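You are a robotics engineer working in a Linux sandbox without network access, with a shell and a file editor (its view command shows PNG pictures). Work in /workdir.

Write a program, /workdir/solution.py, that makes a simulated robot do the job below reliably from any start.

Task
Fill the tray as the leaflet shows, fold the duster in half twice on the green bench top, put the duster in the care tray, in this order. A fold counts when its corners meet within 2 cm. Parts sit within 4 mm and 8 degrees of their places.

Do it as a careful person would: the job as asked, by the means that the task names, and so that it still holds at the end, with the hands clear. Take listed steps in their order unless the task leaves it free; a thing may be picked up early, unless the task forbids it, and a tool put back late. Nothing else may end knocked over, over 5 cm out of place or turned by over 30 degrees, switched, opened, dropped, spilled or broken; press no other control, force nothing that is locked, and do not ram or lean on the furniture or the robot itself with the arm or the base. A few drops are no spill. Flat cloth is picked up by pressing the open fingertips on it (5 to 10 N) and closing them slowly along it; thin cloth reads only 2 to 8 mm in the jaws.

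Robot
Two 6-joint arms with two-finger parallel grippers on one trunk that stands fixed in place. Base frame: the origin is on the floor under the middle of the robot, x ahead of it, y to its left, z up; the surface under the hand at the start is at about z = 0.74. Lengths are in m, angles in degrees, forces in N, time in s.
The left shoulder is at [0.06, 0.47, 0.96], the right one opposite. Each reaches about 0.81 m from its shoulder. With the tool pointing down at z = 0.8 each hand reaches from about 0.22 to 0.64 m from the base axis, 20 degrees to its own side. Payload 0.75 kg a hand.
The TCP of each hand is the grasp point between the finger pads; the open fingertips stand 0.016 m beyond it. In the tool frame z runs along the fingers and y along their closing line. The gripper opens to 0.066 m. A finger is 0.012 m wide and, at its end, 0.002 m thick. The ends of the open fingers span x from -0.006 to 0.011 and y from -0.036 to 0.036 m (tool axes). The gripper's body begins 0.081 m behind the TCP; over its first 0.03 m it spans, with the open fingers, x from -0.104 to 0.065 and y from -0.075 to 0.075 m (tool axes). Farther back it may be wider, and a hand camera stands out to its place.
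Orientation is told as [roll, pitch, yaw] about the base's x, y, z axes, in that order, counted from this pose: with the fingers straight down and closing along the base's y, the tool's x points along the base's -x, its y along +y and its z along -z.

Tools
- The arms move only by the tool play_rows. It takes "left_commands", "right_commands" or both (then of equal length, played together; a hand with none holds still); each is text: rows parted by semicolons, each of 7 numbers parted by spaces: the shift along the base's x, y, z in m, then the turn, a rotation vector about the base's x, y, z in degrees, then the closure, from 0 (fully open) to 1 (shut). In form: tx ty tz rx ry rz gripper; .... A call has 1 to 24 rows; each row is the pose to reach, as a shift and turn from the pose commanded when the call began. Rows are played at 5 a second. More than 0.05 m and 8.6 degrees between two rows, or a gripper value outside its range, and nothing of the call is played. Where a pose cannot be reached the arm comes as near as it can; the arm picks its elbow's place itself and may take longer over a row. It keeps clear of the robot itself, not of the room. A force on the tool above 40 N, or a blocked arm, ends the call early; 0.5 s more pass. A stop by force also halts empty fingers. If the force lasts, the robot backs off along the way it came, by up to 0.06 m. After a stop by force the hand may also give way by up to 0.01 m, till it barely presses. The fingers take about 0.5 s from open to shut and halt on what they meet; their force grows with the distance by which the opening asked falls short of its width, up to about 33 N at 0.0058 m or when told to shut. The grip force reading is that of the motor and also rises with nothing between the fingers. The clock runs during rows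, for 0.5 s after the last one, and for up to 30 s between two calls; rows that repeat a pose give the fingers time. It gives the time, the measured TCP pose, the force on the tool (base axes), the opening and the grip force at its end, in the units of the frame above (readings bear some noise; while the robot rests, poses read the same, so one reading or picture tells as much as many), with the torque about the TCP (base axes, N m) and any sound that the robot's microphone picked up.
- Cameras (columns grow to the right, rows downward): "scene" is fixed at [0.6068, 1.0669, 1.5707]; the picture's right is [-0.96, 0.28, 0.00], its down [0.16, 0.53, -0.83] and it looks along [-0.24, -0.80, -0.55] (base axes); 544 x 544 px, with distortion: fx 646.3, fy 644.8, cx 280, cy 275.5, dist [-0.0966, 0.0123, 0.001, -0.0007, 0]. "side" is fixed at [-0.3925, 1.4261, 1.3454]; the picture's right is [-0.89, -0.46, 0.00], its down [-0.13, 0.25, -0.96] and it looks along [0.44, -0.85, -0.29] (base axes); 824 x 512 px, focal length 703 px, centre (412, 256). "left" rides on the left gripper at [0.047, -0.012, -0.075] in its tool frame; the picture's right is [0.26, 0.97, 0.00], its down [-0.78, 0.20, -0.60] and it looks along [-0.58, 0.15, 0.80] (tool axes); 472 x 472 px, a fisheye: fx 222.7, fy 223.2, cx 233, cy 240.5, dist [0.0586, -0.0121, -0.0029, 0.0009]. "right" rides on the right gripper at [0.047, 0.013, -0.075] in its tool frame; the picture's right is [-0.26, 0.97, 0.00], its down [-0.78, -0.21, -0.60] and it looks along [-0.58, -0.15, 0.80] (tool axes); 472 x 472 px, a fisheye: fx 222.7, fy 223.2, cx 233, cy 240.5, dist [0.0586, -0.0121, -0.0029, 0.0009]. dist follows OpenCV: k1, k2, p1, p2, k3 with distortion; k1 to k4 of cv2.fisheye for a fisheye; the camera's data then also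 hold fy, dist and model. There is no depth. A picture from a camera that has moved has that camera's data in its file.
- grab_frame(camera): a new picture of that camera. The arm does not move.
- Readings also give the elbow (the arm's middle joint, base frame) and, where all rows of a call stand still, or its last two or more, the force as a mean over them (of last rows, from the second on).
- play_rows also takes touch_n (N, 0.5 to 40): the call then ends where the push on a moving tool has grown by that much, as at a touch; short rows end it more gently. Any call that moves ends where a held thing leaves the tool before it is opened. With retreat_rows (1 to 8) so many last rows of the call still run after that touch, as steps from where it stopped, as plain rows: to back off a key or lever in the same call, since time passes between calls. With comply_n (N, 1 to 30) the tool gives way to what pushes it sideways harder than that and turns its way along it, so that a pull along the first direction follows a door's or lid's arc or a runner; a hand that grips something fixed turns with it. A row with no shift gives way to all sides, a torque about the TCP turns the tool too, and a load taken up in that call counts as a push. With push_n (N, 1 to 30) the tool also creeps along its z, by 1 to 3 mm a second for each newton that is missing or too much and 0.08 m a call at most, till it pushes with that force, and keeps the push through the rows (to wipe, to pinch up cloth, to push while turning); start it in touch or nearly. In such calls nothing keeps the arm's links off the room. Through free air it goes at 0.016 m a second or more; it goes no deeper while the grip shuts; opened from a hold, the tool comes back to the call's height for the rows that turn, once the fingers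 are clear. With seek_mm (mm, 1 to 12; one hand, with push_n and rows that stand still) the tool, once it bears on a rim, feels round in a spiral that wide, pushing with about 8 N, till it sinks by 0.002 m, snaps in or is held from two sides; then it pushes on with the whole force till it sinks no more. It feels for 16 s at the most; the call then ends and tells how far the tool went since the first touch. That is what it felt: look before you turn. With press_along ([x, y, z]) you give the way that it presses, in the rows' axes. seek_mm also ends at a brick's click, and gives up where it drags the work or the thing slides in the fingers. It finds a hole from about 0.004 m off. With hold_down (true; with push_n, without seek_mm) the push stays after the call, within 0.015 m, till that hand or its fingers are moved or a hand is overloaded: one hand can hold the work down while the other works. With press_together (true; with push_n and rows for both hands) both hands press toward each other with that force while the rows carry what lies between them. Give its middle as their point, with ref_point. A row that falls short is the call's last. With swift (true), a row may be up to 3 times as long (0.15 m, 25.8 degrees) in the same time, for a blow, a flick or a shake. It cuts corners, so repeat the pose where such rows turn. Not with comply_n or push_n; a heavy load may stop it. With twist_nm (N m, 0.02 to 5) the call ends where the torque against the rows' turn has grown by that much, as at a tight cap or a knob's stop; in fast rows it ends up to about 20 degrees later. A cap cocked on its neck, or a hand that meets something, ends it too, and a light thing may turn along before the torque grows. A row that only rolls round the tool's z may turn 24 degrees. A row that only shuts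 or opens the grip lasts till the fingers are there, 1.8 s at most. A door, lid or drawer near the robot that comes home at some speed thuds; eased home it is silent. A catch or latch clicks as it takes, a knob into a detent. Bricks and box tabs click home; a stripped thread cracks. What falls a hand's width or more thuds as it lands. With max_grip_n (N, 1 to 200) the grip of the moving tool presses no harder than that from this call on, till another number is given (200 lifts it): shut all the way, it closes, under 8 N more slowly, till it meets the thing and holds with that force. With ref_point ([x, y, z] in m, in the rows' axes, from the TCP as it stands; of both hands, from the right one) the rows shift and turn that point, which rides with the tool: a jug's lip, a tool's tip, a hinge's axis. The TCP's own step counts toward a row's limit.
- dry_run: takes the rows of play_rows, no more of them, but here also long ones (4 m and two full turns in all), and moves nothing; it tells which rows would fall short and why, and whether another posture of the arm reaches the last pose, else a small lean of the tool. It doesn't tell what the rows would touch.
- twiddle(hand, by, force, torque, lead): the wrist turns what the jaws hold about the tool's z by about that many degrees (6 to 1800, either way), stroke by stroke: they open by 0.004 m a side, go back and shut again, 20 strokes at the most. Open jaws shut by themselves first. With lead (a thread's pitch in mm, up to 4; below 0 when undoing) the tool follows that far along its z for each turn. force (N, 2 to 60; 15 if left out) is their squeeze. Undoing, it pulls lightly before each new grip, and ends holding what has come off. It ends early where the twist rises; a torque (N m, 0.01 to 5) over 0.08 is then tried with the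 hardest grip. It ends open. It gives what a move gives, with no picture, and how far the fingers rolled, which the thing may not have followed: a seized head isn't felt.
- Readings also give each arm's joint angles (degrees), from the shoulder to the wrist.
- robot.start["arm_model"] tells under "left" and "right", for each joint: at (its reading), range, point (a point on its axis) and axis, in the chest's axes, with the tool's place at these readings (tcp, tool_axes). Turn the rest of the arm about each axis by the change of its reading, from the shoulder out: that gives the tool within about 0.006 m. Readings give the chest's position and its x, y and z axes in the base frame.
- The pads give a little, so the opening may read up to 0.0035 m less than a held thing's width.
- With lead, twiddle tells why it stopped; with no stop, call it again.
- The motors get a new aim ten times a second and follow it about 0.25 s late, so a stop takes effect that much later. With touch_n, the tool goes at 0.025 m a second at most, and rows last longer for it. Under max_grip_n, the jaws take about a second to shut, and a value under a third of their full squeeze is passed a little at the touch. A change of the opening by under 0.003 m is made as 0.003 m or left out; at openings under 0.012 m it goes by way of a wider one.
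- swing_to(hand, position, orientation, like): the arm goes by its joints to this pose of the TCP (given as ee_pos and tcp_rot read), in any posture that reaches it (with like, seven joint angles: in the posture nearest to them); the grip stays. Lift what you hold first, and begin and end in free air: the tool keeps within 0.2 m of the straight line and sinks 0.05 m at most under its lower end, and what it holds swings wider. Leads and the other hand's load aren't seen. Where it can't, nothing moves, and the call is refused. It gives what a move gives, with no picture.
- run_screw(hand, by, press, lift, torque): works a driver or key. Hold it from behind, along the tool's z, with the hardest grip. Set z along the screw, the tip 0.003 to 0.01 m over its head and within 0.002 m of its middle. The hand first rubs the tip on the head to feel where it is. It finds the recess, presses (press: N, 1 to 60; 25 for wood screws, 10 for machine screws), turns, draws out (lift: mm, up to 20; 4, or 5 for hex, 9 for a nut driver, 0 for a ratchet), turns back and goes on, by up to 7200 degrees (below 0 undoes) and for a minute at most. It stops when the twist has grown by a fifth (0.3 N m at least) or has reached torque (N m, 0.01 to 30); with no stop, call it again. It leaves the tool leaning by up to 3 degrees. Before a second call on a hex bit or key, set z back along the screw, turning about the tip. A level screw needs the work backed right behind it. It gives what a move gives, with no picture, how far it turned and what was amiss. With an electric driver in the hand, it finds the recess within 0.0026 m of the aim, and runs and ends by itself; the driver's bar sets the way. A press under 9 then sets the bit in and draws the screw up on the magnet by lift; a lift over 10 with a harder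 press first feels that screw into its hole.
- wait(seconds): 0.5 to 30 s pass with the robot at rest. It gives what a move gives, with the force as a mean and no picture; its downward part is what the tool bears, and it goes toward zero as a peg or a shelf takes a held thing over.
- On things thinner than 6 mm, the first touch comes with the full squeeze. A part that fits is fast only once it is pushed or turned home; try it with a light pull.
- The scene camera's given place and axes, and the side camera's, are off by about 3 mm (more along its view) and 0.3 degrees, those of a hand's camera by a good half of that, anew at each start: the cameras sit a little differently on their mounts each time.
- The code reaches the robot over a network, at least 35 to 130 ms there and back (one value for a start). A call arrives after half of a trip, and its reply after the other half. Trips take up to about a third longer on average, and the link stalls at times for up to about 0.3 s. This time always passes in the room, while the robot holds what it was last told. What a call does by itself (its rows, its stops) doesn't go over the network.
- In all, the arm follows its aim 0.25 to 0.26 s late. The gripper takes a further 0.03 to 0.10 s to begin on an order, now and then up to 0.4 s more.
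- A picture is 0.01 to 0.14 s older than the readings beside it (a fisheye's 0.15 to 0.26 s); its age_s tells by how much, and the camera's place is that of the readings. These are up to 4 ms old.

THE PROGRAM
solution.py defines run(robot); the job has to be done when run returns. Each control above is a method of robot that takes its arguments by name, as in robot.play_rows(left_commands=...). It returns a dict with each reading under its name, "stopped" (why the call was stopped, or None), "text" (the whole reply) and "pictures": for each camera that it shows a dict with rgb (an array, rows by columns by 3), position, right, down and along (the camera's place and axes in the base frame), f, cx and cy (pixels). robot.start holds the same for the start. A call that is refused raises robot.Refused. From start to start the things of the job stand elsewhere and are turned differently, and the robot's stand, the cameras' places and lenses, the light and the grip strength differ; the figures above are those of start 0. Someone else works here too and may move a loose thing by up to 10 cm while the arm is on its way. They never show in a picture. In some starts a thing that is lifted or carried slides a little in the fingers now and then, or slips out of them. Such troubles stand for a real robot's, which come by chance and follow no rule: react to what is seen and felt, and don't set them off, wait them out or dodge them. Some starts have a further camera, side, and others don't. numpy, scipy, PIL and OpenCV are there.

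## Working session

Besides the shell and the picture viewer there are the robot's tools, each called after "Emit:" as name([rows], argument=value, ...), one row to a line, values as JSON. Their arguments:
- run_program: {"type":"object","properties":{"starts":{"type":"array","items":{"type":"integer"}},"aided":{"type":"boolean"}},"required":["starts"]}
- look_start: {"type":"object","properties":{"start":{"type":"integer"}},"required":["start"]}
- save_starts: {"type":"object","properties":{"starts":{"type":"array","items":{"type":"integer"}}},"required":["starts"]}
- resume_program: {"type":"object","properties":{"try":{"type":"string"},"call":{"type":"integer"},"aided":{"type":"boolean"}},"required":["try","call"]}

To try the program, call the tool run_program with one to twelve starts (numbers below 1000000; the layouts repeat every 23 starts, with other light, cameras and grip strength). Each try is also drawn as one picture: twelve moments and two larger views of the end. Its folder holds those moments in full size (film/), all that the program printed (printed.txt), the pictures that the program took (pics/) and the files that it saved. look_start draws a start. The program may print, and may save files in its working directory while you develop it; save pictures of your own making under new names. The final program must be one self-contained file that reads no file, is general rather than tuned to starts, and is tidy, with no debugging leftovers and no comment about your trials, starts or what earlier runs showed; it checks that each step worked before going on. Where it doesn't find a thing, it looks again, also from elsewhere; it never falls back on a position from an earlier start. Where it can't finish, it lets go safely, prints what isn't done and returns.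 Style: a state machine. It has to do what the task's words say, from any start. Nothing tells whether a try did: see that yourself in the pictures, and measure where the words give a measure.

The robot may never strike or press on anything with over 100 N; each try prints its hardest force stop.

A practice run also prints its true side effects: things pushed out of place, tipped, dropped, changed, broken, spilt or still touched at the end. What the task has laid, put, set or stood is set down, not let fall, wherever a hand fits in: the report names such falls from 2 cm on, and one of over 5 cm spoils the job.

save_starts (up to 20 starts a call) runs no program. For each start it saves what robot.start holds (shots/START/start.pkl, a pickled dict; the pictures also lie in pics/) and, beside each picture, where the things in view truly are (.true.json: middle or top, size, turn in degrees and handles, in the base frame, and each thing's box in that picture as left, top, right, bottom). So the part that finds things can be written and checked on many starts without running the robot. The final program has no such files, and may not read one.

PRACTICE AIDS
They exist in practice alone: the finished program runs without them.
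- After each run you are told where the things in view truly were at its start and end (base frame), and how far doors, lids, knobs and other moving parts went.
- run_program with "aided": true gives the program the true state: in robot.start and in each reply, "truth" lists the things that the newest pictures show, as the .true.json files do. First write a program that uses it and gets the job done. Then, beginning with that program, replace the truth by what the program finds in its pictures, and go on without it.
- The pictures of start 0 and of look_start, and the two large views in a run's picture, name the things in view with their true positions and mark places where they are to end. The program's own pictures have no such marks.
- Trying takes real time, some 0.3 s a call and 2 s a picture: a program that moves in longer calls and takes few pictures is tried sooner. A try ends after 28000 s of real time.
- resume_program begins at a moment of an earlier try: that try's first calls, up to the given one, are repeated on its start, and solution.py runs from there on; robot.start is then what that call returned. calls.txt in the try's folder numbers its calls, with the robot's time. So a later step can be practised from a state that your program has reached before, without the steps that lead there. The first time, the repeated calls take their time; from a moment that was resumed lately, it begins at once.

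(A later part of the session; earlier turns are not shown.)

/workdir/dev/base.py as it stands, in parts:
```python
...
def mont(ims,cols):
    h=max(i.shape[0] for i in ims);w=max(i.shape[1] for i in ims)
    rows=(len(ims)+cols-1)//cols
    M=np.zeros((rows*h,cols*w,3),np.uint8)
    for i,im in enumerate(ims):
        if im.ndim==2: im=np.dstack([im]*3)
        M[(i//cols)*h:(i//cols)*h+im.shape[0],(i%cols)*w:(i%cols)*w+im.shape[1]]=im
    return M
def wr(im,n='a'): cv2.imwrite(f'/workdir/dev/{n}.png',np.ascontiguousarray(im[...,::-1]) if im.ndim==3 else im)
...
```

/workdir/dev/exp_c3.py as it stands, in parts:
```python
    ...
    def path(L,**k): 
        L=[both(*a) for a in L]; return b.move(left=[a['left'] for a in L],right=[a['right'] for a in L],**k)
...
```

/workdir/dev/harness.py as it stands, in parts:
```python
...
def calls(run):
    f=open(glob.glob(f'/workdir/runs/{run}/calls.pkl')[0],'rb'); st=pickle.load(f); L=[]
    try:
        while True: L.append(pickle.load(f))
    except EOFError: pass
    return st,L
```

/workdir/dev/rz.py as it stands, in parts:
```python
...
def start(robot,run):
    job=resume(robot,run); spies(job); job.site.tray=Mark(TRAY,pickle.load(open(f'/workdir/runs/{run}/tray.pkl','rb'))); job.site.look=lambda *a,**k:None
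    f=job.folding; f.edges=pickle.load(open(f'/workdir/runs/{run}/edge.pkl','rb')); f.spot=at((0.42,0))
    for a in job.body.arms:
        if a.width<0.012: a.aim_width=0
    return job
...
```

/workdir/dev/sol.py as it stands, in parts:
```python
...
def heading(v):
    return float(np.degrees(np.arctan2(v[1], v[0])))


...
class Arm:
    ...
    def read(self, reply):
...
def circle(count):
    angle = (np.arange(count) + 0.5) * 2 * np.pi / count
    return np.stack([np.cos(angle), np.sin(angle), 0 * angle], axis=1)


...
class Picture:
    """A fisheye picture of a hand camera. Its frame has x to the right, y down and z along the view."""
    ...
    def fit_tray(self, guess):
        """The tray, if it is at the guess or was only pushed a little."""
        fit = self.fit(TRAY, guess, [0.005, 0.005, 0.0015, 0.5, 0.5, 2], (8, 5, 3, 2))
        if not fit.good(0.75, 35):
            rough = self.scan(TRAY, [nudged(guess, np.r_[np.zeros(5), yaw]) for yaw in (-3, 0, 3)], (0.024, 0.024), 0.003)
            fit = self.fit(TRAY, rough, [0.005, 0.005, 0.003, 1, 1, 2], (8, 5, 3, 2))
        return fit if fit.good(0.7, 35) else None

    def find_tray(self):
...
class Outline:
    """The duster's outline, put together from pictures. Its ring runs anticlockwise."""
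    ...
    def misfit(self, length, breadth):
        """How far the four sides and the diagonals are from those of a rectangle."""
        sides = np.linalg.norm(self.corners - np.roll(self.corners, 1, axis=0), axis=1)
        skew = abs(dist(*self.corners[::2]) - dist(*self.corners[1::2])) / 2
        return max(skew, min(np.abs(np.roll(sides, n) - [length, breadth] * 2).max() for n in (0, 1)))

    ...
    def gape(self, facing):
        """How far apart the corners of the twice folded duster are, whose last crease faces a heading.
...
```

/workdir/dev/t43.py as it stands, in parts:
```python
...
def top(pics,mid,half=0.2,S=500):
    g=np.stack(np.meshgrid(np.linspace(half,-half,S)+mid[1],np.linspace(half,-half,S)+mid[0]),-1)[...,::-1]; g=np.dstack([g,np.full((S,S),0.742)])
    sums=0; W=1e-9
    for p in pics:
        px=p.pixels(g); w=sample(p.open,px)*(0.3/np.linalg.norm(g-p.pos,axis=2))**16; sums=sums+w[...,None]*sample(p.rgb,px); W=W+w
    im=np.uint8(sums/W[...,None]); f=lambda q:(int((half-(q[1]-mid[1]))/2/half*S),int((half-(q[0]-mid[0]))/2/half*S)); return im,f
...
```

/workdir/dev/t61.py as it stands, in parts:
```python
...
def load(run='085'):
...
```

```bash
cd /workdir; cat dev/t43.py; cat dev/harness.py; cat dev/ev.py; cat dev/cx.py; grep -n "CONFIRM\|confirm" runs/094_start1*/log.txt | head -40
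```

```text
"""top views of flat states with true corners: t43.py run:call ..."""
from t42 import *
import os
from base import mont,wr
def top(pics,mid,half=0.2,S=500):
    g=np.stack(np.meshgrid(np.linspace(half,-half,S)+mid[1],np.linspace(half,-half,S)+mid[0]),-1)[...,::-1]; g=np.dstack([g,np.full((S,S),0.742)])
    sums=0; W=1e-9
    for p in pics:
        px=p.pixels(g); w=sample(p.open,px)*(0.3/np.linalg.norm(g-p.pos,axis=2))**16; sums=sums+w[...,None]*sample(p.rgb,px); W=W+w
    im=np.uint8(sums/W[...,None]); f=lambda q:(int((half-(q[1]-mid[1]))/2/half*S),int((half-(q[0]-mid[0]))/2/half*S)); return im,f
if __name__=='__main__':
  ims=[]
  for a in sys.argv[1:]:
    run,n=a.split(':'); r,s=run.split('s'); st,L=calls(f'{r}_start{s}'); arms={h:Arm(h,st) for h in('left','right')}
    for h,(e,c) in pickle.load(open(f'/workdir/runs/{r}_start{s}/cal.pkl','rb')).items(): arms[h].errors,arms[h].camera_shift=e,c
    pics=[]
    for i,(name,k,rep) in enumerate(L[:int(n)+1]):
        if 'left_ee_pos' in rep:
            for x in arms.values(): x.read(rep)
        if i+1>=int(n): pics.append(Picture(rep['pictures'][k['camera']],arms[k['camera']])); c=np.array([t for t in rep['truth'] if t['name']=='duster'][0]['own_corners'])
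    H=float(os.environ.get("H",0.2)); im,f=top(pics,c.mean(0) if H>0.15 else Outline(pics).middle,H); im=np.uint8(np.clip((im.astype(float)-100)*1.7,0,255))
    for j,q in enumerate(c): cv2.circle(im,f(q),3,(255,0,0),1); cv2.putText(im,str(j),f(q),0,0.5,(0,0,255),1)
    cv2.putText(im,a,(3,14),0,0.5,(255,0,255),2); ims.append(im)
  wr(mont([cv2.resize(i,(375,375),interpolation=cv2.INTER_AREA) for i in ims],4))
import pickle, numpy as np, time, glob
class Rec:
    """wraps the robot, records all calls"""
    def __init__(s,robot):
        s._r=robot; s.start=robot.start; s.Refused=robot.Refused; s.truth=robot.start.get('truth'); s.f=open('calls.pkl','wb'); s.n=0; s.clock=robot.start.get('clock',0)
        pickle.dump(robot.start,s.f); s.hook=None
    def __getattr__(s,name):
        def f(**kw):
            r=getattr(s._r,name)(**kw); s.n+=1; s.last=r; s.clock=r.get('clock',s.clock)
            if r.get('truth') is not None: s.truth=r['truth']
            pickle.dump((name,kw,r),s.f); s.f.flush()
            if s.hook: s.hook(name,kw,r)
            return r
        return f
    def thing(s,n): return [t for t in s.truth if t['name']==n]
def calls(run):
    f=open(glob.glob(f'/workdir/runs/{run}/calls.pkl')[0],'rb'); st=pickle.load(f); L=[]
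    try:
        while True: L.append(pickle.load(f))
    except EOFError: pass
    return st,L
"""runs the real program, with a log (log.txt) of states and stops"""
import sol, traceback
from sol import *
from harness import *
np.set_printoptions(precision=1,suppress=True,linewidth=200)
K=np.r_[[1e3]*3,1,1,1]
LOG=None
def log(*a): print('%d %.0f'%(REC.n,REC.clock),*a,file=LOG,flush=True)
def spy(cls,name,say):
    f=getattr(cls,name)
    def g(self,*a,**k):
        r=f(self,*a,**k); t=say(self,r,*a,**k)
        if t: log('  ',name,t)
        return r
    setattr(cls,name,g)
def prepare(robot):
    global LOG,REC
    LOG=open('log.txt','w'); REC=Rec(robot); job=Job(REC)
    def hook(n,k,r):
        if r.get('stopped'): log('     stop',r['stopped'][:110])
        if 'seek_mm' in k: log('     seek',[v for q,v in r.items() if 'went' in q])
    REC.hook=hook
    job.handlers0=dict(job.handlers)
    for s,h in list(job.handlers.items()):
        def g(s=s,h=h):
            log(s.name)
            try: return getattr(h.__self__,h.__name__)() if hasattr(h,'__self__') else h()
            except Setback as e: log('SETBACK',str(e)[:150]); raise
            except Exception as e: log('CRASH',traceback.format_exc()); raise
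        g.__self__=h.__self__; job.handlers[s]=g
    spy(Body,'come_down',lambda s,r,arm,T,**k:str(offset(T,arm.pose)*K))
    spy(Site,'see_load',lambda s,r,p:str(offset(tool([0,0,0]),inverse(s.load.frame))*K))
    spy(Filling,'choose',lambda s,r:r is State.PICK and '%s %s %s yaw %.0f lean %.0f %s'%(s.part.name,s.arm.side,s.mark.pos[:2]*1000,heading(s.grasp[:3,1])-90,180-tilt(s.grasp),s.direct))
    spy(Filling,'survey',lambda s,r:' '.join('%s%s%.2f'%(m.shape.name[:2],m.pos[:2]*1000,m.quality) for m in s.site.parts+[s.site.tray]))
    def rel(s,r,width):
        return None
    f0=Body.shift
    def shift(self,steps,**o):
        r=f0(self,steps,**o); st=job.site
        if 'touch_n' in o and st.load and st.tray_seen is not None: log('   in pocket',apply(inverse(st.tray_seen@TRAY.seat(st.steps[0])),st.load.pose[:3,3])*1000)
        return r
    Body.shift=shift
    spy(Filling,'is_seated',lambda s,r,*a:str(r))
    return job
def run(robot):
    job=prepare(robot); job.run(); log('END',job.site.filled,time.process_time())
"""cloth experiments: survey, parts cleared away with the truth"""
import ev, traceback
from ev import *
from data import NAME
def corners():
    d=ev.REC.thing('duster'); return np.array(d[0]['own_corners']) if d else None
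def dus(tag,job=None,cam=None):
    if cam: job.body.call('grab_frame',camera=cam)
    d=ev.REC.thing('duster')
    log('  TRUE',tag,d and (' '.join('(%d %d %d)'%tuple(x) for x in corners()*1000),d[0]['lies_open'],d[0]['top_z']))
def clear(job):
    b=job.body
    for rnd in range(3):
        job.body.call('grab_frame',camera='scene')
        T=[t for t in (ev.REC.start['truth'] if rnd==0 else [])+ev.REC.truth if t['name'] in NAME and abs(t['centre'][1])<0.45+0.2*(rnd==0) and t['centre'][2]>0.73]; P=[]
        for t in T[::-1]:
            if all(dist(t['centre'],u['centre'])>0.01 for u in P): P.append(t)
        for k,t in enumerate(sorted(P,key=lambda t:-t['foot_top_z'][1])):
            p=at(t['centre'],NAME[t['name']].grip-0.005 if t['foot_top_z'][1]-t['foot_top_z'][0]>0.9*NAME[t['name']].height else 0.017); arm=b.left if p[1]>-0.03 else b.right; b.park(b.other(arm)); s=np.sign(arm.shoulder[1])
            h=job.folding.leaning(arm,p,arm.azimuth(p)+45*rnd*(-1)**rnd*0.7)
            b.move({arm:[raised(arm.pose,0.14),(raised(h,0.13),FULL_OPEN),h]},step=0.049,rest=1); b.grip({arm:0})
            b.move({arm:[raised(h,0.15),tool([0.3+0.05*k,0.75*s,0.88]),tool([0.3+0.05*k,0.75*s,0.8])]},step=0.049); b.grip({arm:FULL_OPEN},rest=0)
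    job.site.parts=[]
def begin(robot):
    job=prepare(robot); job.handlers[State.SURVEY](); clear(job); log('place',job.folding.place*1000)
    def say(s,o,*a):
        c,st=o.quad(); dus('look')
        return 'area %.2f stray %.0f quad %s'%(o.area/SIDE**2,st*1000,(c[:,:2]*1000).ravel())
    spy(Folding,'look',say)
    spy(Folding,'pinch',lambda s,r,arm,*a,**k:'%s %.1f'%(arm.side,arm.width*1000))
    spy(Folding,'spread',lambda s,r:' '.join('%s%s'%(a.side,h[:2,3]*1000) for a,h in s.grasps.items()))
    return job
def flatten(job,n=14):
    state=State.SPREAD
    for _ in range(n):
        try: state=job.handlers[state]()
        except Setback as e:
            job.folding.release(job.body.arms); state=State.SPREAD
        if state is State.FOLD: return True
def crumple(job):
    f=job.folding; b=job.body; r=f.random; o=f.outline
    for _ in range(200):
        p=at(o.middle[:2]+r.uniform(-0.12,0.12,2)); h=f.level(b.left,p,r.uniform(0,180))
        if o.covers(p) and h is not None: break
    f.grasps={b.left:h}
    try:
        f.take(); q=at((r.uniform(0.38,0.5),r.uniform(0.0,0.25)))
        b.move({b.left:[f.leaning(b.left,x,0) for x in (p+UP*0.3,q+UP*0.33,q+UP*0.12)]})
    except Setback: pass
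    f.release([b.left]); o.middle=q
def run(robot):
    job=begin(robot); job.folding.random=np.random.default_rng(int(abs(robot.start['left_ee_pos'][0])*1e4))
    for k in range(2):
        log('FLAT',flatten(job))
        if k==0: crumple(job)
runs/094_start103/log.txt:396:953 1886 CONFIRM
runs/094_start103/log.txt:399:958 1890    confirm UNPACK GAPS 10:22 20:14 21:15 30:14 31:10 32:6
runs/094_start104/log.txt:588:1205 2099 CONFIRM
runs/094_start104/log.txt:591:1210 2104    confirm UNPACK GAPS 10:9 20:12 21:12 30:17 31:16 32:9
runs/094_start104/log.txt:599:1223 2128 CONFIRM
runs/094_start104/log.txt:601:1228 2133    confirm UNPACK GAPS 10:25 20:29 21:11 30:34 31:13 32:9
runs/094_start105/log.txt:447:897 1531 CONFIRM
runs/094_start105/log.txt:450:902 1535    confirm UNPACK GAPS 10:3 20:12 21:12 30:14 31:17 32:21
runs/094_start106/log.txt:251:521 905 CONFIRM
runs/094_start106/log.txt:254:526 909    confirm UNPACK GAPS 10:2 20:3 21:3 30:7 31:6 32:4
runs/094_start106/log.txt:562:1142 2005 CONFIRM
runs/094_start106/log.txt:565:1147 2009    confirm UNPACK GAPS 10:2 20:18 21:18 30:3 31:5 32:20
runs/094_start108/log.txt:448:914 1624 CONFIRM
runs/094_start108/log.txt:451:919 1628    confirm UNPACK GAPS 10:10 20:7 21:16 30:14 31:19 32:14
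runs/094_start108/log.txt:458:933 1651 CONFIRM
runs/094_start108/log.txt:460:938 1655    confirm UNPACK GAPS 10:9 20:6 21:15 30:13 31:19 32:14
runs/094_start111/log.txt:369:807 1421 CONFIRM
runs/094_start111/log.txt:372:812 1425    confirm INSPECT GAPS 10:6 20:8 21:6 30:18 31:23 32:21
```

```bash
cd /workdir; cat src/s3_site.py; grep -n "class TRAY" -A60 src/s1b_shapes.py | head -120
```

```text
# ---------------------------------------------------------------- the bench

LYING = turn([0, 90, 0])          # lays a part on its side, with its top toward x


class Load:
    """A part in a hand: its frame is in the tool's, with y along the closing line."""

    def __init__(self, arm, part, frame, width):
        self.arm, self.part, self.frame, self.width = arm, part, frame, width
        self.opening = min(FULL_OPEN, width + 0.026)
        self.lying = False        # whether it is held so that it cannot be stood up

    @property
    def pose(self):
        return self.arm.pose @ self.frame

    @property
    def gripped(self):
        return self.arm.width > self.part.radius

    def hand_for(self, frame):
        return frame @ inverse(self.frame)


class Site:
    """What the hand cameras have shown of the bench."""

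    CELLS = np.stack(np.meshgrid(np.arange(0.2, 0.8, 0.01), np.arange(-0.8, 0.66, 0.01)), axis=-1).reshape(-1, 2)
    CLOTH_HEIGHT = 0.065

    def __init__(self, body):
        self.body, self.atlas = body, Atlas(body.arms)
        self.bare = np.zeros(len(self.CELLS), bool)
        self.yellow = np.zeros(len(self.CELLS), bool)
        self.parts = []           # the marks of the parts that are still on the bench
        self.tray = None
        self.tray_touched = False
        self.tray_seen = None     # the tray's frame in the last picture
        self.steps = list(range(len(TRAY.POCKETS)))   # the leaflet's steps that are still to do
        self.load = None
        self.stowed = False       # whether the duster has been taken to the tray

    @property
    def wanted(self):
        """The parts that should be on the bench."""
        return [TRAY.POCKETS[step][0] for step in self.steps[bool(self.load):]]

    @property
    def filled(self):
        return [step for step in range(len(TRAY.POCKETS)) if step not in self.steps]

    def view_tray(self, x=0.0, yaw=0.0):
        """Has the right hand look down on the tray, from higher up if it is no longer where it was; gives the picture."""
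        for y, height in ((0, 0.19), (0.06, 0.27), (-0.06, 0.27)):
            self.body.travel(self.body.right, self.tray.frame @ tool([x, y, height], yaw, 20))
            picture, _ = self.look(self.body.right, hunt=True)
            if self.tray_seen is not None:
                return picture
        raise Setback("the tray is not in sight")

    def look(self, arm, hunt=False):
        """Takes a picture and notes what it shows; gives it and the marks of the parts in it."""
        picture = self.body.picture(arm)
        if self.load and self.load.arm is arm:
            self.see_load(picture)
        tray = self.see_tray(picture, hunt)
        fits = self.see_parts(picture)
        known = self.parts + ([self.tray] if self.tray and not self.tray_touched else [])
        everything = fits + ([tray] if tray else [])
        marks = dict(zip(everything, self.atlas.add(picture, everything, known)))
        self.tray_seen = tray and tray.frame
        if tray:
            self.tray, self.tray_touched = marks[tray], False
        seen = [marks[fit] for fit in fits]
        self.parts = seen + [m for m in self.parts if m not in seen and not self.is_gone(m, picture, seen)]
        self.see_ground(picture)
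        return picture, seen

    def see_load(self, picture):
        load = self.load
        guess = picture.hand @ load.frame
        fit = picture.fit(load.part, guess, [0.002, 0.0005, 0.002, 0.6, 2, 0.01], (5, 3, 2))
        if not fit.good(0.7):
            slid = [nudged(guess, np.r_[-drop * UP, 0, 0, 0]) @ pose(UP * load.part.grip, turn([0, lean, 0])) @ pose(-UP * load.part.grip)
                    for drop in (0, 0.006, 0.012) for lean in (-16, -8, 0, 8, 16)]
            others = [picture.fit(load.part, frame, [0.004, 0.0005, 0.004, 0.6, 6, 0.01], (10, 7, 5, 3, 2)) for frame in slid]
            fit = max([fit] + others, key=lambda f: f.share)
        if fit.good():
            load.frame = inverse(picture.hand) @ fit.frame
        picture.hide(apply(picture.hand @ load.frame, load.part.hull()))

    def see_tray(self, picture, hunt):
        fit = None
        if self.tray and dist(self.tray.pos[:2], picture.pos[:2]) < 0.3:
            shown = picture.open.copy()
            for step in self.filled:
                picture.hide(apply(self.tray.frame @ TRAY.seat(step), TRAY.POCKETS[step][0].hull()))
            fit = picture.fit_tray(self.tray.frame)
            picture.open = shown
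        return fit or (picture.find_tray() if hunt else None)

    @staticmethod
    def in_view(picture, points):
        near = np.linalg.norm(points - picture.pos[:2], axis=1) < min(0.3, 1.5 * (picture.pos[2] - BENCH_Z))
        return near & (points[:, 0] > 0.2) & (points[:, 0] < 0.7)

    def see_parts(self, picture):
        def where(points):
            return self.in_view(picture, points) & (self.from_tray(points) > 0.005)

        wanted = self.wanted
        slack = [0.004, 0.004, 0.004, 3, 3, 0.01]
        found = [fit for part in PARTS if part in wanted for fit in picture.search(part, [pose(at((0, 0)))], where, slack)
                 if fit.good(0.65 if part is CORK else 0.6)]
        again = [picture.fit_part(m.shape, m.frame, slack) for m in self.parts if where(m.pos[None, :2])[0]]
        found = [fit for fit in found + [f for f in again if f.good(0.65) and f.rate > 0.35] if tilt(fit.frame) < 12]
        fits = []
        for fit in sorted(found, key=lambda f: -f.rate * f.share):
            apart = all(dist(fit.pos, f.pos) > 0.8 * (fit.shape.radius + f.shape.radius) for f in fits)
            if apart and sum(f.shape is fit.shape for f in fits) < wanted.count(fit.shape):
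                fits.append(fit)
        return fits

    def floor(self, points):
        """How high above the bench a thing rests at these points (x, y)."""
        x = (points - self.tray.pos[:2]) @ self.tray.frame[:2, 0]
        return np.where(self.from_tray(points) > 0, 0, np.where(x > TRAY.INSERT_FROM, TRAY.INSERT_TOP, TRAY.FLOOR))

    def find_fallen(self, picture, part):
        """The frame of such a part that lies on its side or stands astray in the tray; None if none shows."""
        fits = []
        for floor, ground in ((0, "bench"), (TRAY.FLOOR, "lit wood"), (TRAY.INSERT_TOP, "black")):
            def where(points):
                return self.in_view(picture, points) & (self.floor(points) == floor)

            leans = (0, 18, -18) if floor and part is BOTTLE else (0,)
            lying = [pose(at((0, 0), floor + part.radius + abs(lean) / 2000), turn(UP * yaw) @ turn([0, 90 - lean, 0])) @ pose(-UP * part.height / 2)
                     for yaw in range(0, 360, 20) for lean in leans]
            slack, reverse = [0.003, 0.005, 0.005, 8, 5, 0.01], pose(2 * UP * part.key_height, turn([180, 0, 0]))
            for fit in picture.search(part.lit(), lying, where, slack, ground):
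                fits += [fit, picture.fit_part(fit.shape, fit.frame @ reverse, slack, ground)]
            if floor:
                standing = [pose(at((0, 0), height)) for height in {floor, TRAY.FLOOR}]
                fits += picture.search(part, standing, where, [0.004, 0.004, 0.004, 8, 8, 0.01], ground)
        others = [apply(self.tray.frame @ TRAY.seat(step), UP * TRAY.POCKETS[step][0].height / 2) for step in self.filled]
        others += [apply(mark.frame, UP * mark.shape.height / 2) for mark in self.parts]
        fits = [fit for fit in fits if fit.good() and fit.rate > 0.3 and all(dist(apply(fit.frame, UP * part.height / 2), other) > 0.02 for other in others)]
        if not fits:
            return None
        frame = max(fits, key=lambda fit: fit.rate * fit.share ** 4).frame
        if tilt(frame) < 45:
            return pose(frame[:3, 3])
        middle, lean = apply(frame, UP * part.height / 2), 90 - tilt(frame)
        lean *= part is BOTTLE and abs(lean) > 9 and self.floor(middle[None, :2])[0] > 0
        height = self.floor(middle[None, :2])[0] * (not lean) + part.radius + (TRAY.FLOOR + part.height / 2 * abs(np.sin(np.radians(lean)))) * bool(lean)
        middle = picture.ground(picture.pixels(middle), height)
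        return pose(middle, turn(UP * heading(frame[:3, 2])) @ turn([0, 90 - lean, 0])) @ pose(-UP * part.height / 2)

    def is_gone(self, mark, picture, seen):
        if any(dist(mark.pos, m.pos) < mark.shape.radius + m.shape.radius + 0.005 for m in seen):
            return True
        axis = apply(mark.frame, UP * np.linspace(0.2, 0.9, 4)[:, None] * mark.shape.height)
        green = sample(picture.like(COLOUR["bench"]), picture.pixels(axis)) > 0.6
        return dist(mark.pos[:2], picture.pos[:2]) < 0.2 and picture.sees(axis).all() and green.all()

    def see_ground(self, picture):
        for mark in self.parts:
            picture.hide(apply(mark.frame, mark.shape.hull()))
        points = np.c_[self.CELLS, np.full(len(self.CELLS), BENCH_Z)]
        slant = np.linalg.norm(self.CELLS - picture.pos[:2], axis=1) / (picture.pos[2] - BENCH_Z)
        shown, pixels = picture.sees(points), picture.pixels(points)
        bare, yellow = (sample(picture.like(COLOUR[name]), pixels) > 0.4 for name in ("bench", "cloth"))
        steep = shown & (slant < 0.7)
        self.bare[steep], self.yellow[steep] = bare[steep], yellow[steep]
        self.bare |= shown & bare & (slant < 1.5)
        self.yellow &= ~self.bare & (self.from_tray(self.CELLS) > 0.01)

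    def from_tray(self, points):
        """How far these points (x, y) lie outside the tray."""
        if not self.tray:
            return np.ones(len(points))
        local = (points - self.tray.pos[:2]) @ self.tray.frame[:2, :2]
        return (np.abs(local) - TRAY.HALF).max(axis=1)

    def obstacles(self, but=None, seated=False):
        """Rows of x, y, radius and height; the parts in the tray count only if asked for."""
        parts = [[*m.pos[:2], m.shape.radius, m.shape.height] for m in self.parts if m is not but]
        for part, place, _, _ in [TRAY.POCKETS[step] for step in self.filled if seated]:
            parts.append([*apply(self.tray.frame, [*place, 0])[:2], part.radius, part.height + TRAY.FLOOR])
        cloth = [[*cell, -0.01, self.CLOTH_HEIGHT] for cell in self.CELLS[self.yellow]]
        tray = [[*cell, 0.005, TRAY.HEIGHT] for cell in self.CELLS[np.abs(self.from_tray(self.CELLS) + 0.005) < 0.006]]
        return np.array(parts + cloth + tray + [[9, 9, 0, 0]])
```

```bash
cd /workdir; cat dev/t42.py | head -30; grep -n "class Tray" -A45 src/s1b_shapes.py | head -90; sed -n 236,256p runs/094_start106/log.txt
```

```text
"""flat states: shear seen against true, from each picture and both"""
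from data import *
import os,sys
def flats(runs):
  for d in sorted(sum((glob.glob('/workdir/runs/%s_*'%r) for r in runs),[])):
    run=d[14:]
    if not os.path.exists(d+'/cal.pkl'): continue
    st,L=calls(run); arms={h:Arm(h,st) for h in('left','right')}
    for h,(e,c) in pickle.load(open(d+'/cal.pkl','rb')).items(): arms[h].errors,arms[h].camera_shift=e,c
    prev=None
    for i,(n,k,r) in enumerate(L):
        if 'left_ee_pos' in r:
            for a in arms.values(): a.read(r)
        if n=='grab_frame' and k['camera'] in arms:
            t=[t for t in r['truth'] if t['name']=='duster']
            if not t: prev=None; continue
            c=np.array(t[0]['own_corners']); D=np.linalg.norm(c[:,None]-c,axis=2)
            if min(D[j,(j+1)%4] for j in range(4))<0.23 or t[0]['top_z']>0.8: continue
            p=Picture(r['pictures'][k['camera']],arms[k['camera']]); p.i=i+1; p.run=run
            if k['camera']=='right' and prev is not None and prev.i==i: yield prev,p,c
            prev=p
        else: prev=None
def real(o):
    out=[]
    for c in o.corners:
        u=unit(c-o.middle)[:2]; out.append(o.ring[(o.ring@u).argmax()])
    return np.array(out)
def sh(c): return (dist(c[0],c[2])-dist(c[1],c[3]))/1.414*1e3
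if __name__=='__main__':
  for a,b,c in flats(sys.argv[1:]):
139:class Tray:
140-    """The care tray, about the middle of its underside; the insert lies at its +x end."""
141-
142-    name = "care tray"
143-    HALF = np.array([0.152, 0.116])
144-    HEIGHT, WALL, FLOOR = 0.0287, 0.0056, 0.004
145-    INSERT_FROM, INSERT_TOP, DEPTH = 0.072, 0.016, 0.012
146-    # The leaflet's steps in their order: the part, its pocket's place and radius, and the yaw at which the fingers have room there.
147-    POCKETS = [(TIN, (0.109, 0.0748), 0.028, -45), (BOTTLE, (0.109, 0.0137), 0.018, 0), (CORK, (0.109, -0.0423), 0.023, 45),
148-               (STICK, (0.128, -0.0903), 0.009, 0), (STICK, (0.09, -0.0903), 0.009, 0)]
149-
150-    def seat(self, step):
151-        _, place, _, yaw = self.POCKETS[step]
152-        return pose([*place, self.FLOOR], turn(UP * yaw))
153-
154-    def edges(self, eye):
155-        wood, black, bench = COLOUR["wood"], COLOUR["black"], COLOUR["bench"]
156-        inner = self.HALF - self.WALL
157-        pieces = []
158-        for axis, sign in ((0, 1), (0, -1), (1, 1), (1, -1)):
159-            out, run = sign * np.eye(3)[axis], np.eye(3)[1 - axis]
160-            middle = out * self.HALF[axis] + UP * (self.HEIGHT if eye @ out < self.HALF[axis] else 0)
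161-            pieces.append(straight(middle - run * inner[1 - axis], middle + run * inner[1 - axis], out, wood, bench, 48))
162-            if (axis, sign) != (0, -1):
163-                middle = out * inner[axis] + UP * (self.INSERT_TOP if eye @ out < inner[axis] else self.HEIGHT)
164-                first = self.INSERT_FROM + 0.004 if axis else -inner[1]
165-                pieces.append(straight(middle + run * first, middle + run * inner[1 - axis], out, black, wood, 16 if axis else 36))
166-        front = np.array([self.INSERT_FROM, 0, self.FLOOR if eye[0] < self.INSERT_FROM else self.INSERT_TOP])
167-        pieces.append(straight(front - [0, inner[1], 0], front + [0, inner[1], 0], [-1, 0, 0], black, wood, 36))
168-        for _, place, radius, _ in self.POCKETS:
169-            radial = circle(int(radius * 1500))
170-            for level, other, sign in ((self.INSERT_TOP, self.FLOOR, 1), (self.FLOOR, self.INSERT_TOP, -1)):
171-                points = radial * radius + [*place, level]
172-                behind = points + (eye - points) * (other - level) / (eye[2] - level)
173-                seen = np.linalg.norm(behind[:, :2] - place, axis=1) < radius - 0.0005
174-                pieces.append((points[seen], np.cross(UP, radial)[seen], -radial[seen], black, wood))
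175-        return Edges(pieces)
176-
177-
178-class BenchEdge:
179-    """The bench top's edge toward the robot; it runs along y."""
180-
181-    name = "bench"
182-
183-    def edges(self, eye):
184-        return Edges([straight([0, -0.6, 0], [0, 0.5, 0], [-1, 0, 0], COLOUR["bench"], ANY, 110)])
484 829    pinch left 3.0 [400.  54. 751.] right 2.7 [406. -51. 753.] GAPS 10:3 32:2
488 834   TRUE hanging ('(319 73 789) (318 69 791) (307 72 788) (301 69 790)', 0.07, 0.935)
488 834    stretch span 106 of 106 pull 5.9 widths 3.0 2.7 GAPS 10:5 20:12 21:12 30:18 31:17 32:7
491 841   TRUE placed ('(290 73 741) (291 71 742) (289 72 743) (289 69 745)', 0.23, 0.773)
491 841    tips [407.  53. 750.] [408. -55. 751.] GAPS 10:2 20:2 21:2 30:6 31:4 32:4
493 844 REVIEW
496 847   TRUE look ('(290 73 741) (292 70 742) (289 72 743) (289 69 745)', 0.24, 0.764)
496 847    look area 0.26 stray 6 fit 9 sides [133. 144. 145. 149.] diag [206. 197.] front 230 quad [288. -79. 432. -79. 442.  73. 290.  74.] GAPS 10:4 20:2 21:4 30:6 31:4 32:4
496 847    gape 11.6
496 847 STOW
502 858    press [413. -58.]42/15
505 865    come_down [-0.2077  0.7156 -0.0881  0.3852  0.0867 -0.4369]
515 888    stroke 4.2
517 890   TRUE pinched ('(293 47 741) (295 45 742) (293 47 743) (293 44 744)', 0.22, 0.768)
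517 890    pinch right 2.3 [407. -62. 751.] GAPS 10:3 20:2 21:3 30:4 31:3 32:3
521 905 CONFIRM
525 909    gape 17.3
526 909   TRUE end ('(363 -297 745) (363 -299 746) (360 -298 746) (357 -300 748)', 0.25, 0.776)
526 909    confirm UNPACK GAPS 10:2 20:3 21:3 30:7 31:6 32:4
526 909 UNPACK
527 911    press [ 384. -367.]18/0
```

```bash
cd /workdir/dev; cat > t65.py <<'EOF'
"""stowed dusters: what confirm sees"""
from t43 import *
import re
ims=[]; S=[]
for d in sorted(sum((glob.glob('/workdir/runs/%s_*'%r) for r in sys.argv[1:]),[])):
    if not os.path.exists(d+'/cal.pkl'): continue
    ns=[(int(l.split()[0]),l.split('confirm')[1].strip()) for l in open(d+'/log.txt') if '  confirm ' in l]
    if not ns: continue
    st,L=calls(d[14:]); arms={h:Arm(h,st) for h in('left','right')}
    for h,(e,c) in pickle.load(open(d+'/cal.pkl','rb')).items(): arms[h].errors,arms[h].camera_shift=e,c
    tray=pickle.load(open(d+'/tray.pkl','rb'))
    for n,txt in ns:
        pics=[]
        for i,(name,k,rep) in enumerate(L[:n]):
            if 'left_ee_pos' in rep:
                for x in arms.values(): x.read(rep)
            if i>n-6 and name=='grab_frame' and k['camera']=='right':
                pics.append(Picture(rep['pictures'][k['camera']],arms[k['camera']])); c=np.array([t for t in rep['truth'] if t['name']=='duster'][0]['own_corners'])
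        pics=pics[-2:]; fit=pics[-1].fit_tray(tray) or pics[-1].find_tray(); T=fit.frame if fit else tray
        o=Outline(pics,TRAY.FLOOR)
        if not o.found: print(d,n,'none'); continue
        x,y=((o.ring-T[:2,3])@T[:2,:2]).T
        print(d[14:],n,'x %.0f %.0f y %.0f %.0f misfit %.0f gape %.0f area %.2f'%(x.min()*1e3,x.max()*1e3,y.min()*1e3,y.max()*1e3,o.misfit(SIDE/2,SIDE/2)*1e3,o.gape(heading(T[:3,0]))*1e3,o.area/SIDE**2),txt,flush=True)
        im,f=top(pics,o.middle,0.15)
        cv2.polylines(im,[np.array([f(q) for q in o.ring])],True,(0,0,255),1)
        for j,q in enumerate(c): cv2.circle(im,f(q),3,(255,0,0),1)
        cv2.putText(im,d[14:]+':%d'%n,(3,14),0,0.5,(255,0,255),2); ims.append(im)
wr(mont([cv2.resize(i,(375,375),interpolation=cv2.INTER_AREA) for i in ims[-16:]],4))
EOF
time python t65.py 085 094; grep -l "  confirm " ../runs/*/log.txt | tr '\n' ' '
```

```text
085_start37 589 x -113 78 y -89 100 misfit 27 gape 51 area 0.28 UNPACK GAPS 10:41 20:2 21:41 30:9 31:37 32:9
085_start38 595 x -102 98 y -97 83 misfit 35 gape 60 area 0.27 UNPACK GAPS 10:28 20:29 21:32 30:18 31:45 32:36
085_start40 597 x -114 64 y -90 83 misfit 28 gape 37 area 0.29 UNPACK GAPS 10:12 20:23 21:28 30:16 31:11 32:37
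085_start42 579 x -114 101 y -92 98 misfit 58 gape 36 area 0.31 UNPACK GAPS 10:96 20:75 21:28 30:26 31:77 32:53
085_start44 578 x -106 79 y -94 98 misfit 24 gape 49 area 0.28 UNPACK GAPS 10:38 20:10 21:27 30:6 31:41 32:14
085_start46 594 x -106 97 y -93 93 misfit 38 gape 63 area 0.29 UNPACK GAPS 10:16 20:39 21:53 30:34 31:48 32:11
085_start47 593 x -114 74 y -91 95 misfit 23 gape 52 area 0.28 UNPACK GAPS 10:21 20:18 21:5 30:40 31:53 32:51
094_start103 958 x -108 82 y -90 92 misfit 16 gape 15 area 0.27 UNPACK GAPS 10:22 20:14 21:15 30:14 31:10 32:6
094_start104 1210 x -107 83 y -93 91 misfit 14 gape 15 area 0.27 UNPACK GAPS 10:9 20:12 21:12 30:17 31:16 32:9
094_start104 1228 x -106 80 y -87 87 misfit 7 gape 34 area 0.26 UNPACK GAPS 10:25 20:29 21:11 30:34 31:13 32:9
094_start105 902 x -107 103 y -99 77 misfit 17 gape 12 area 0.26 UNPACK GAPS 10:3 20:12 21:12 30:14 31:17 32:21
094_start106 526 x -106 81 y -93 76 misfit 18 gape 18 area 0.27 UNPACK GAPS 10:2 20:3 21:3 30:7 31:6 32:4
094_start106 1147 x -110 80 y -92 70 misfit 31 gape 13 area 0.27 UNPACK GAPS 10:2 20:18 21:18 30:3 31:5 32:20
094_start108 919 x -104 98 y -90 103 misfit 26 gape 22 area 0.25 UNPACK GAPS 10:10 20:7 21:16 30:14 31:19 32:14
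094_start108 938 x -99 106 y -94 91 misfit 21 gape 21 area 0.24 UNPACK GAPS 10:9 20:6 21:15 30:13 31:19 32:14
094_start111 812 x -110 45 y -101 55 misfit 13 gape 14 area 0.26 INSPECT GAPS 10:6 20:8 21:6 30:18 31:23 32:21
../runs/048_start12/log.txt ../runs/049_start7/log.txt ../runs/049_start8/log.txt ../runs/057_start2/log.txt ../runs/065_start2/log.txt ../runs/082_start6/log.txt ../runs/083_start6/log.txt ../runs/085_start37/log.txt ../runs/085_start38/log.txt ../runs/085_start40/log.txt ../runs/085_start42/log.txt ../runs/085_start44/log.txt ../runs/085_start46/log.txt ../runs/085_start47/log.txt ../runs/094_start103/log.txt ../runs/094_start104/log.txt ../runs/094_start105/log.txt ../runs/094_start106/log.txt ../runs/094_start108/log.txt ../runs/094_start111/log.txt 
real	0m8.356s
user	0m5.885s
sys	0m2.072s
```

View /workdir/dev/a.png

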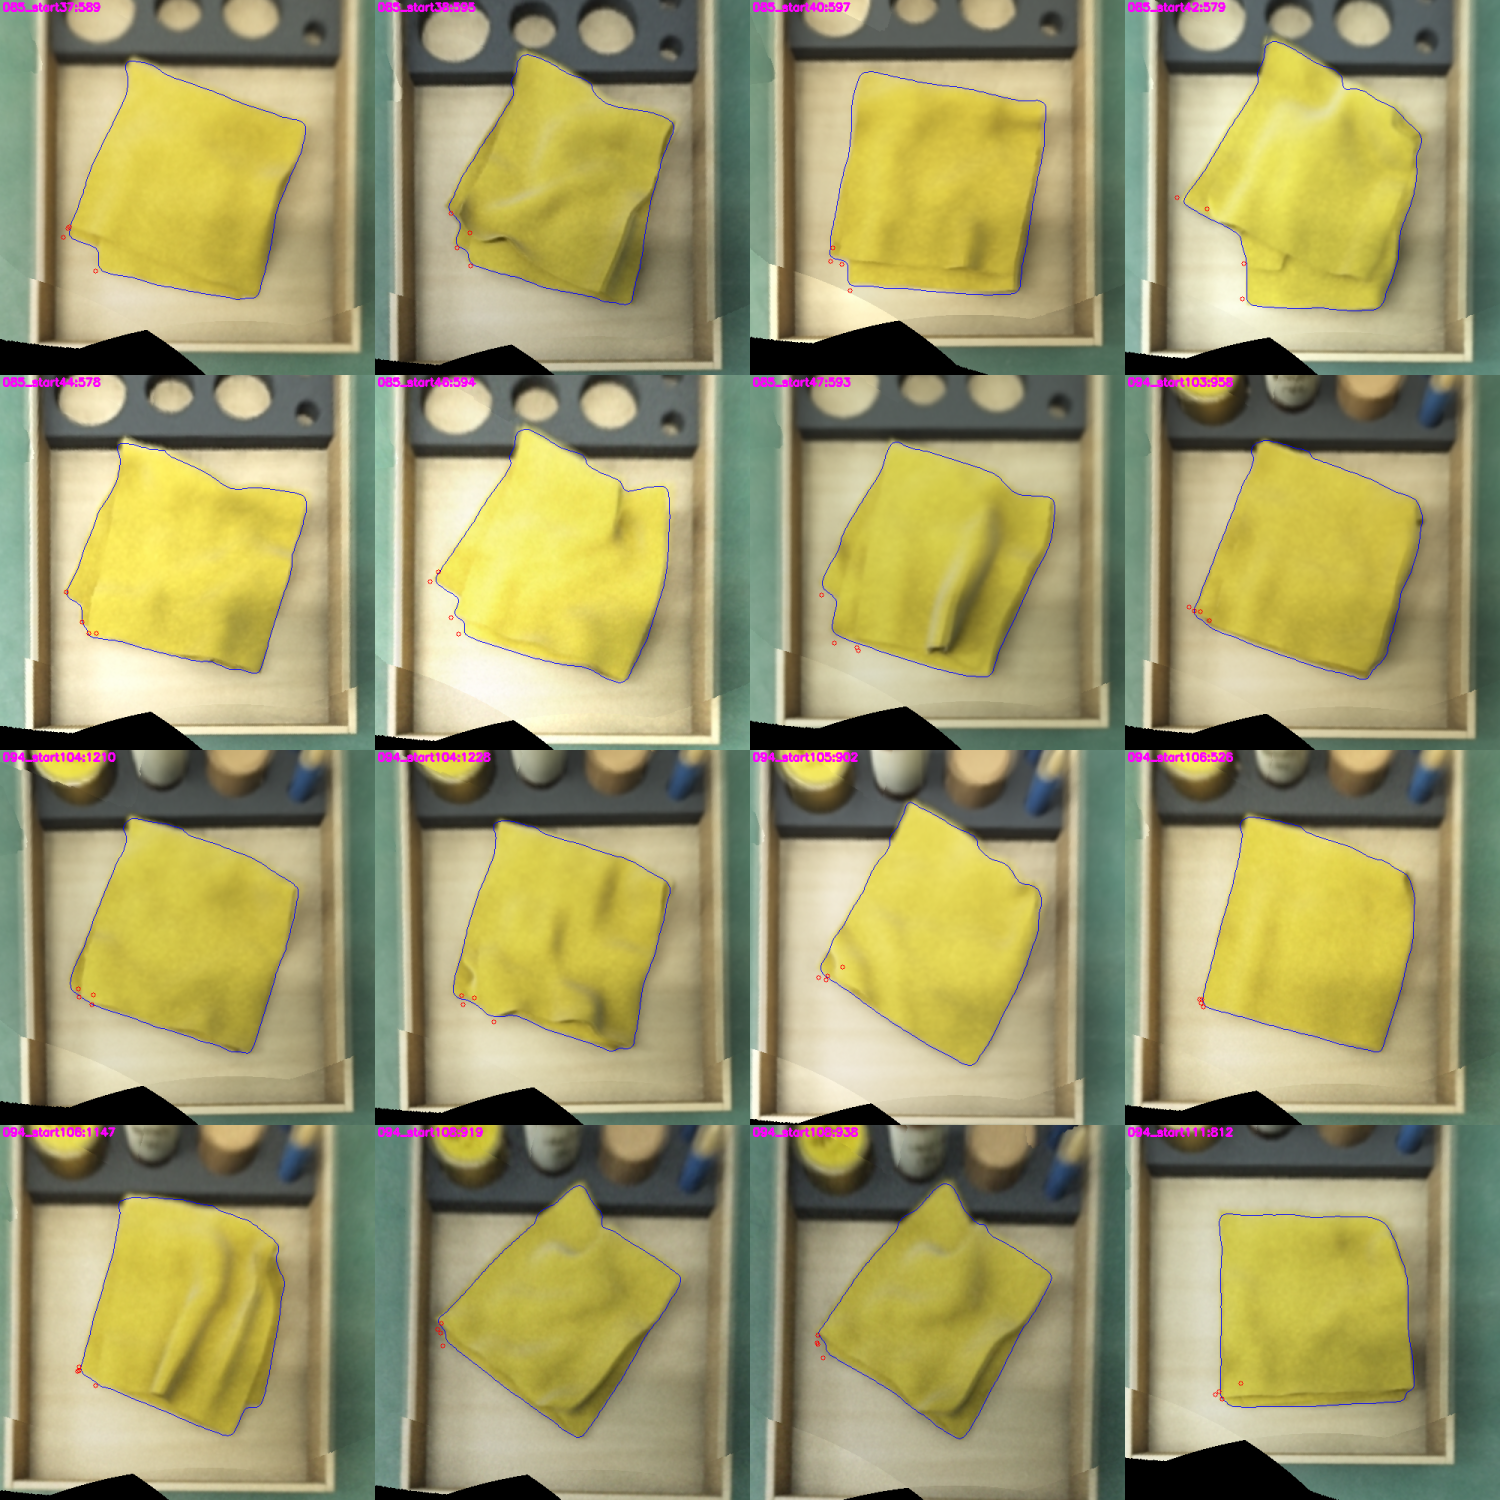

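```bash
cd /workdir; cat dev/f2.py dev/f3.py; ls runs | cut -c1-3 | uniq -c | tail -32 | tr '\n' ' '; python dev/f2.py 080 081 082 083 084 085 086 087 088 089 090 091 092 093 | cut -c1-220
```

```text
import sys,glob,re
for run in sys.argv[1:]:
  for d in sorted(glob.glob('/workdir/runs/%s_*'%run)):
    try: L=open(d+'/log.txt').read().split('\n')
    except: continue
    i=0
    while i<len(L):
        if L[i].endswith(' FOLD'):
            j=i+1
            while j<len(L) and not re.match(r'\d+ \d+ (REVIEW|RECOVER)',L[j]): j+=1
            seg=L[i:j]; prev=[l for l in L[:i] if ' look area' in l][-1]
            if float(prev.split('area ')[1].split()[0])<0.7:
                k=j
                while k<len(L) and ' look area' not in L[k]: k+=1
                g=lambda l:l.split('GAPS')[-1].strip()
                out=[d[-11:].replace('start',''),L[i].split()[0],'pre',g(prev)]
                for l in seg:
                    if ' stroke ' in l: out.append('['+l.split('stroke ')[1]+']')
                    if 'variant' in l: out.append(l.split('variant')[1].replace(' ',''))
                    if ' pinch ' in l: out.append('P '+' '.join(re.findall(r'(?:left|right) ([\d.]+)',l))+' '+g(l))
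                    if ' stretch ' in l: out.append('| H '+g(l))
                    if 'SETBACK' in l: out.append('SB')
                if k<len(L):
                    v=[int(x) for x in re.findall(r':(\d+)',g(L[k]))]
                    out.append('| END '+g(L[k]))
                print(' '.join(out))
            i=j
        else: i+=1
import sys,glob,re,numpy as np
np.set_printoptions(precision=0,suppress=True,linewidth=200)
def C(l): 
    c=re.findall(r'\((-?\d+) (-?\d+) (-?\d+)\)',l); return np.array(c,float) if len(c)==4 else None
for run in sys.argv[1:]:
  for d in sorted(glob.glob('/workdir/runs/%s_*'%run)):
    try: L=open(d+'/log.txt').read().split('\n')
    except: continue
    i=0
    while i<len(L):
        if L[i].endswith(' FOLD'):
            j=i+1
            while j<len(L) and not re.match(r'\d+ \d+ (REVIEW|RECOVER)',L[j]): j+=1
            seg=L[i:j]; prev=[l for l in L[:i] if ' look area' in l][-1]
            try:
              if float(prev.split('area ')[1].split()[0])<0.7:
                c0=C([l for l in L[:i] if 'TRUE look' in l][-1]); c1=C([l for l in seg if 'TRUE pinched' in l][0]); ch=C([l for l in seg if 'TRUE hanging' in l][0]); c2=C([l for l in L[j:] if 'TRUE look' in l][0])
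                o=np.argsort(c0[:,0]); 
                ax=c0[o[2:]].mean(0)-c0[o[:2]].mean(0); ax/=np.linalg.norm(ax); ay=np.cross([0,0,1],ax)
                # order: near top, near bottom, far top, far bottom
                o=np.r_[sorted(o[:2],key=lambda k:-c0[k,2]),sorted(o[2:],key=lambda k:-c0[k,2])]
                m=c0.mean(0)
                st=' '.join('['+l.split('stroke ')[1]+']' for l in seg if ' stroke ' in l)
                e=max(np.linalg.norm(a-b) for a in c2 for b in c2)
                print(d[-11:].replace('start','').strip('/').ljust(7),L[i].split()[0],'pre',((c0-m)@ax)[o],((c0-m)@ay)[o],'pinched',((c1-m)@ax)[o],'hang z',(ch[o,2]-ch[:,2].min()),'end x',c2[o,0]-c2[:,0].min(),'y',c2[o,1]-c2[:,1].min(),'z',c2[o,2]-740,'MAX %.0f'%e,st[-11:])
            except Exception as x: pass
            i=j
        else: i+=1
      1 063       1 064       1 065       1 066      12 067      12 068       1 069       1 070       1 071       1 072       1 073       1 074       1 075       1 076       1 077       1 078      12 079      12 080       1 081       1 082       1 083      12 084      12 085       1 086       1 087       1 088       1 089       1 090       1 091       1 092       1 093      12 094 /080_1 215 pre 21:9 30:9 ((0.014,0.016),(22,36),18) [3.1 6.2] [3.1 2.9] P 3.1 2.6 21:11 30:9 | H 10:22 20:21 21:11 30:11 31:14 32:10 | END 10:18 20:12 21:15 30:10 31:17 32:6
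/080_1 455 pre 10:2 32:3 ((0.014,0.016),(22,36),10) [2.9 2.6] P 2.9 2.6 10:6 32:3 | H 10:20 20:29 21:26 30:16 31:10 32:18 | END 10:18 20:20 21:11 30:17 31:1 32:12
080_12 272 pre 21:4 30:9 ((0.014,0.016),(22,36),18) [3.0 6.5] [6.2 6.2] [3.0 2.7] P 3.0 2.4 21:3 30:9 | H 10:43 20:31 21:14 30:17 31:28 32:16 | END 10:6 20:4 21:2 30:6 31:9 32:8
080_18 442 pre 21:3 30:12 ((0.014,0.016),(22,36),10) [2.9 2.7] P 2.9 2.7 21:11 30:11 | H 10:39 20:45 21:15 30:38 31:29 32:33 | END 10:8 20:14 21:17 30:12 31:7 32:18
/080_2 354 pre 21:9 30:4 ((0.014,0.016),(22,36),18) [10.3 6.2] [9.5 2.7] [9.7 3.0] P 3.2 3.0 21:16 30:3 | H 10:14 20:30 21:23 30:2 31:12 32:29 | END 10:3 20:23 21:24 30:4 31:4 32:26
080_22 290 pre 21:2 30:10 ((0.014,0.016),(22,36),18) [11.0 6.5] [10.7 6.5] [10.5 7.0] P 8.8 6.5 21:3 30:8 | H 10:45 20:51 21:8 30:37 31:17 32:24 | END 10:37 20:43 21:6 30:5 31:33 32:39
080_22 551 pre 21:3 30:17 ((0.014,0.016),(22,36),18) [8.8 2.5] [2.7 2.5] P 2.7 2.5 21:6 30:16 | H 10:8 20:6 21:7 30:35 31:41 32:41 | END 10:8 20:9 21:7 30:5 31:12 32:14
/080_5 198 pre 21:1 30:5 ((0.014,0.016),(22,36),18) [2.4 7.7] [2.4 6.6] [2.4 5.9] P 2.4 2.4 21:1 30:3 | H 10:26 20:25 21:11 30:4 31:24 32:22 | END 10:9 20:24 21:23 30:4 31:8 32:26
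/080_5 461 pre 21:4 30:15 ((0.014,0.016),(22,36),18) [6.6 2.4] [3.2 2.4] P 3.2 2.4 21:3 30:15 | H 10:39 20:41 21:9 30:18 31:51 32:55 | END 10:13 20:12 21:7 30:6 31:10 32:12
/080_6 173 pre 21:9 30:2 ((0.014,0.016),(22,36),18) [7.3 2.5] [9.5 8.5] [3.2 2.5] P 3.2 2.5 21:5 30:3 | H 10:20 20:18 21:5 30:15 31:13 32:13 | END 10:21 20:21 21:3 30:22 31:5 32:3
084_24 446 pre 10:4 32:2 [3.7 6.2] P 3.2 2.8 10:2 32:6 | H 10:6 20:24 21:25 30:20 31:21 32:4 | END 10:2 20:26 21:26 30:21 31:21 32:5
084_25 458 pre 10:5 32:5 [7.0 6.3] P 2.7 2.5 10:14 32:3 | H 10:30 20:40 21:22 30:23 31:9 32:25 | END 10:28 20:22 21:9 30:20 31:10 32:3
084_28 415 pre 10:5 32:2 [7.3 7.7] [2.9 2.2] P 2.6 2.2 10:11 32:7 | H 10:30 20:31 21:28 30:28 31:20 32:9 | END 10:26 20:32 21:13 30:31 31:14 32:2
084_30 555 pre 21:7 30:8 [2.2 8.7] P 2.2 2.8 21:8 30:7 | H 10:43 20:42 21:8 30:25 31:32 32:35 | END 10:40 20:41 21:5 30:21 31:19 32:21
084_35 608 pre 21:7 30:5 [1.9 6.7] P 1.5 2.2 21:9 30:7 | H 10:51 20:44 21:13 30:17 31:51 32:45 | END 10:39 20:37 21:9 30:5 31:43 32:41
085_37 531 pre 21:37 30:15 [7.0 8.4] [6.2 7.3] [3.0 3.0] P 3.0 2.7 21:38 30:23 | H 10:45 20:25 21:44 30:17 31:36 32:34 | END 10:38 20:5 21:42 30:7 31:32 32:10
085_38 530 pre 10:8 32:26 [2.0 8.0] [6.8 7.6] [7.2 6.8] [8.6 7.6] [8.6 8.0] [8.4 6.0] P 7.2 3.2 10:9 32:32 | H 10:19 20:38 21:40 30:14 31:30 32:38 | END 10:24 20:19 21:19 30:15 31:38 32:31
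085_40 534 pre 21:10 30:7 [6.7 10.9] [2.9 2.6] P 2.6 2.6 21:15 30:19 | H 10:45 20:58 21:27 30:20 31:34 32:52 | END 10:9 20:25 21:28 30:20 31:15 32:43
085_42 516 pre 10:16 32:6 [1.8 7.3] [2.1 2.1] P 2.1 2.1 10:32 32:6 | H 10:80 20:51 21:32 30:19 31:78 32:47 | END 20:75 21:27 30:12 31:95 32:68
085_44 521 pre 21:16 30:2 [5.0 5.0] [3.0 2.6] P 3.0 2.6 21:15 30:5 | H 10:11 20:15 21:19 30:30 31:38 32:28 | END 10:19 20:12 21:27 30:23 31:38 32:15
085_46 533 pre 10:11 32:5 [1.9 6.5] [2.1 4.8] [2.1 2.3] P 2.1 2.3 10:6 32:12 | H 10:35 20:27 21:48 30:26 31:38 32:15 | END 10:22 20:27 21:48 30:20 31:41 32:10
085_47 527 pre 21:8 30:20 [8.7 6.4] [8.1 8.1] [7.8 8.4] [8.7 8.7] [8.7 7.2] [2.3 7.8] P 2.3 2.3 21:7 30:22 | H 10:35 20:31 21:8 30:23 31:45 32:41 | END 10:21 20:17 21:7 30:36 31:47 32:47
```

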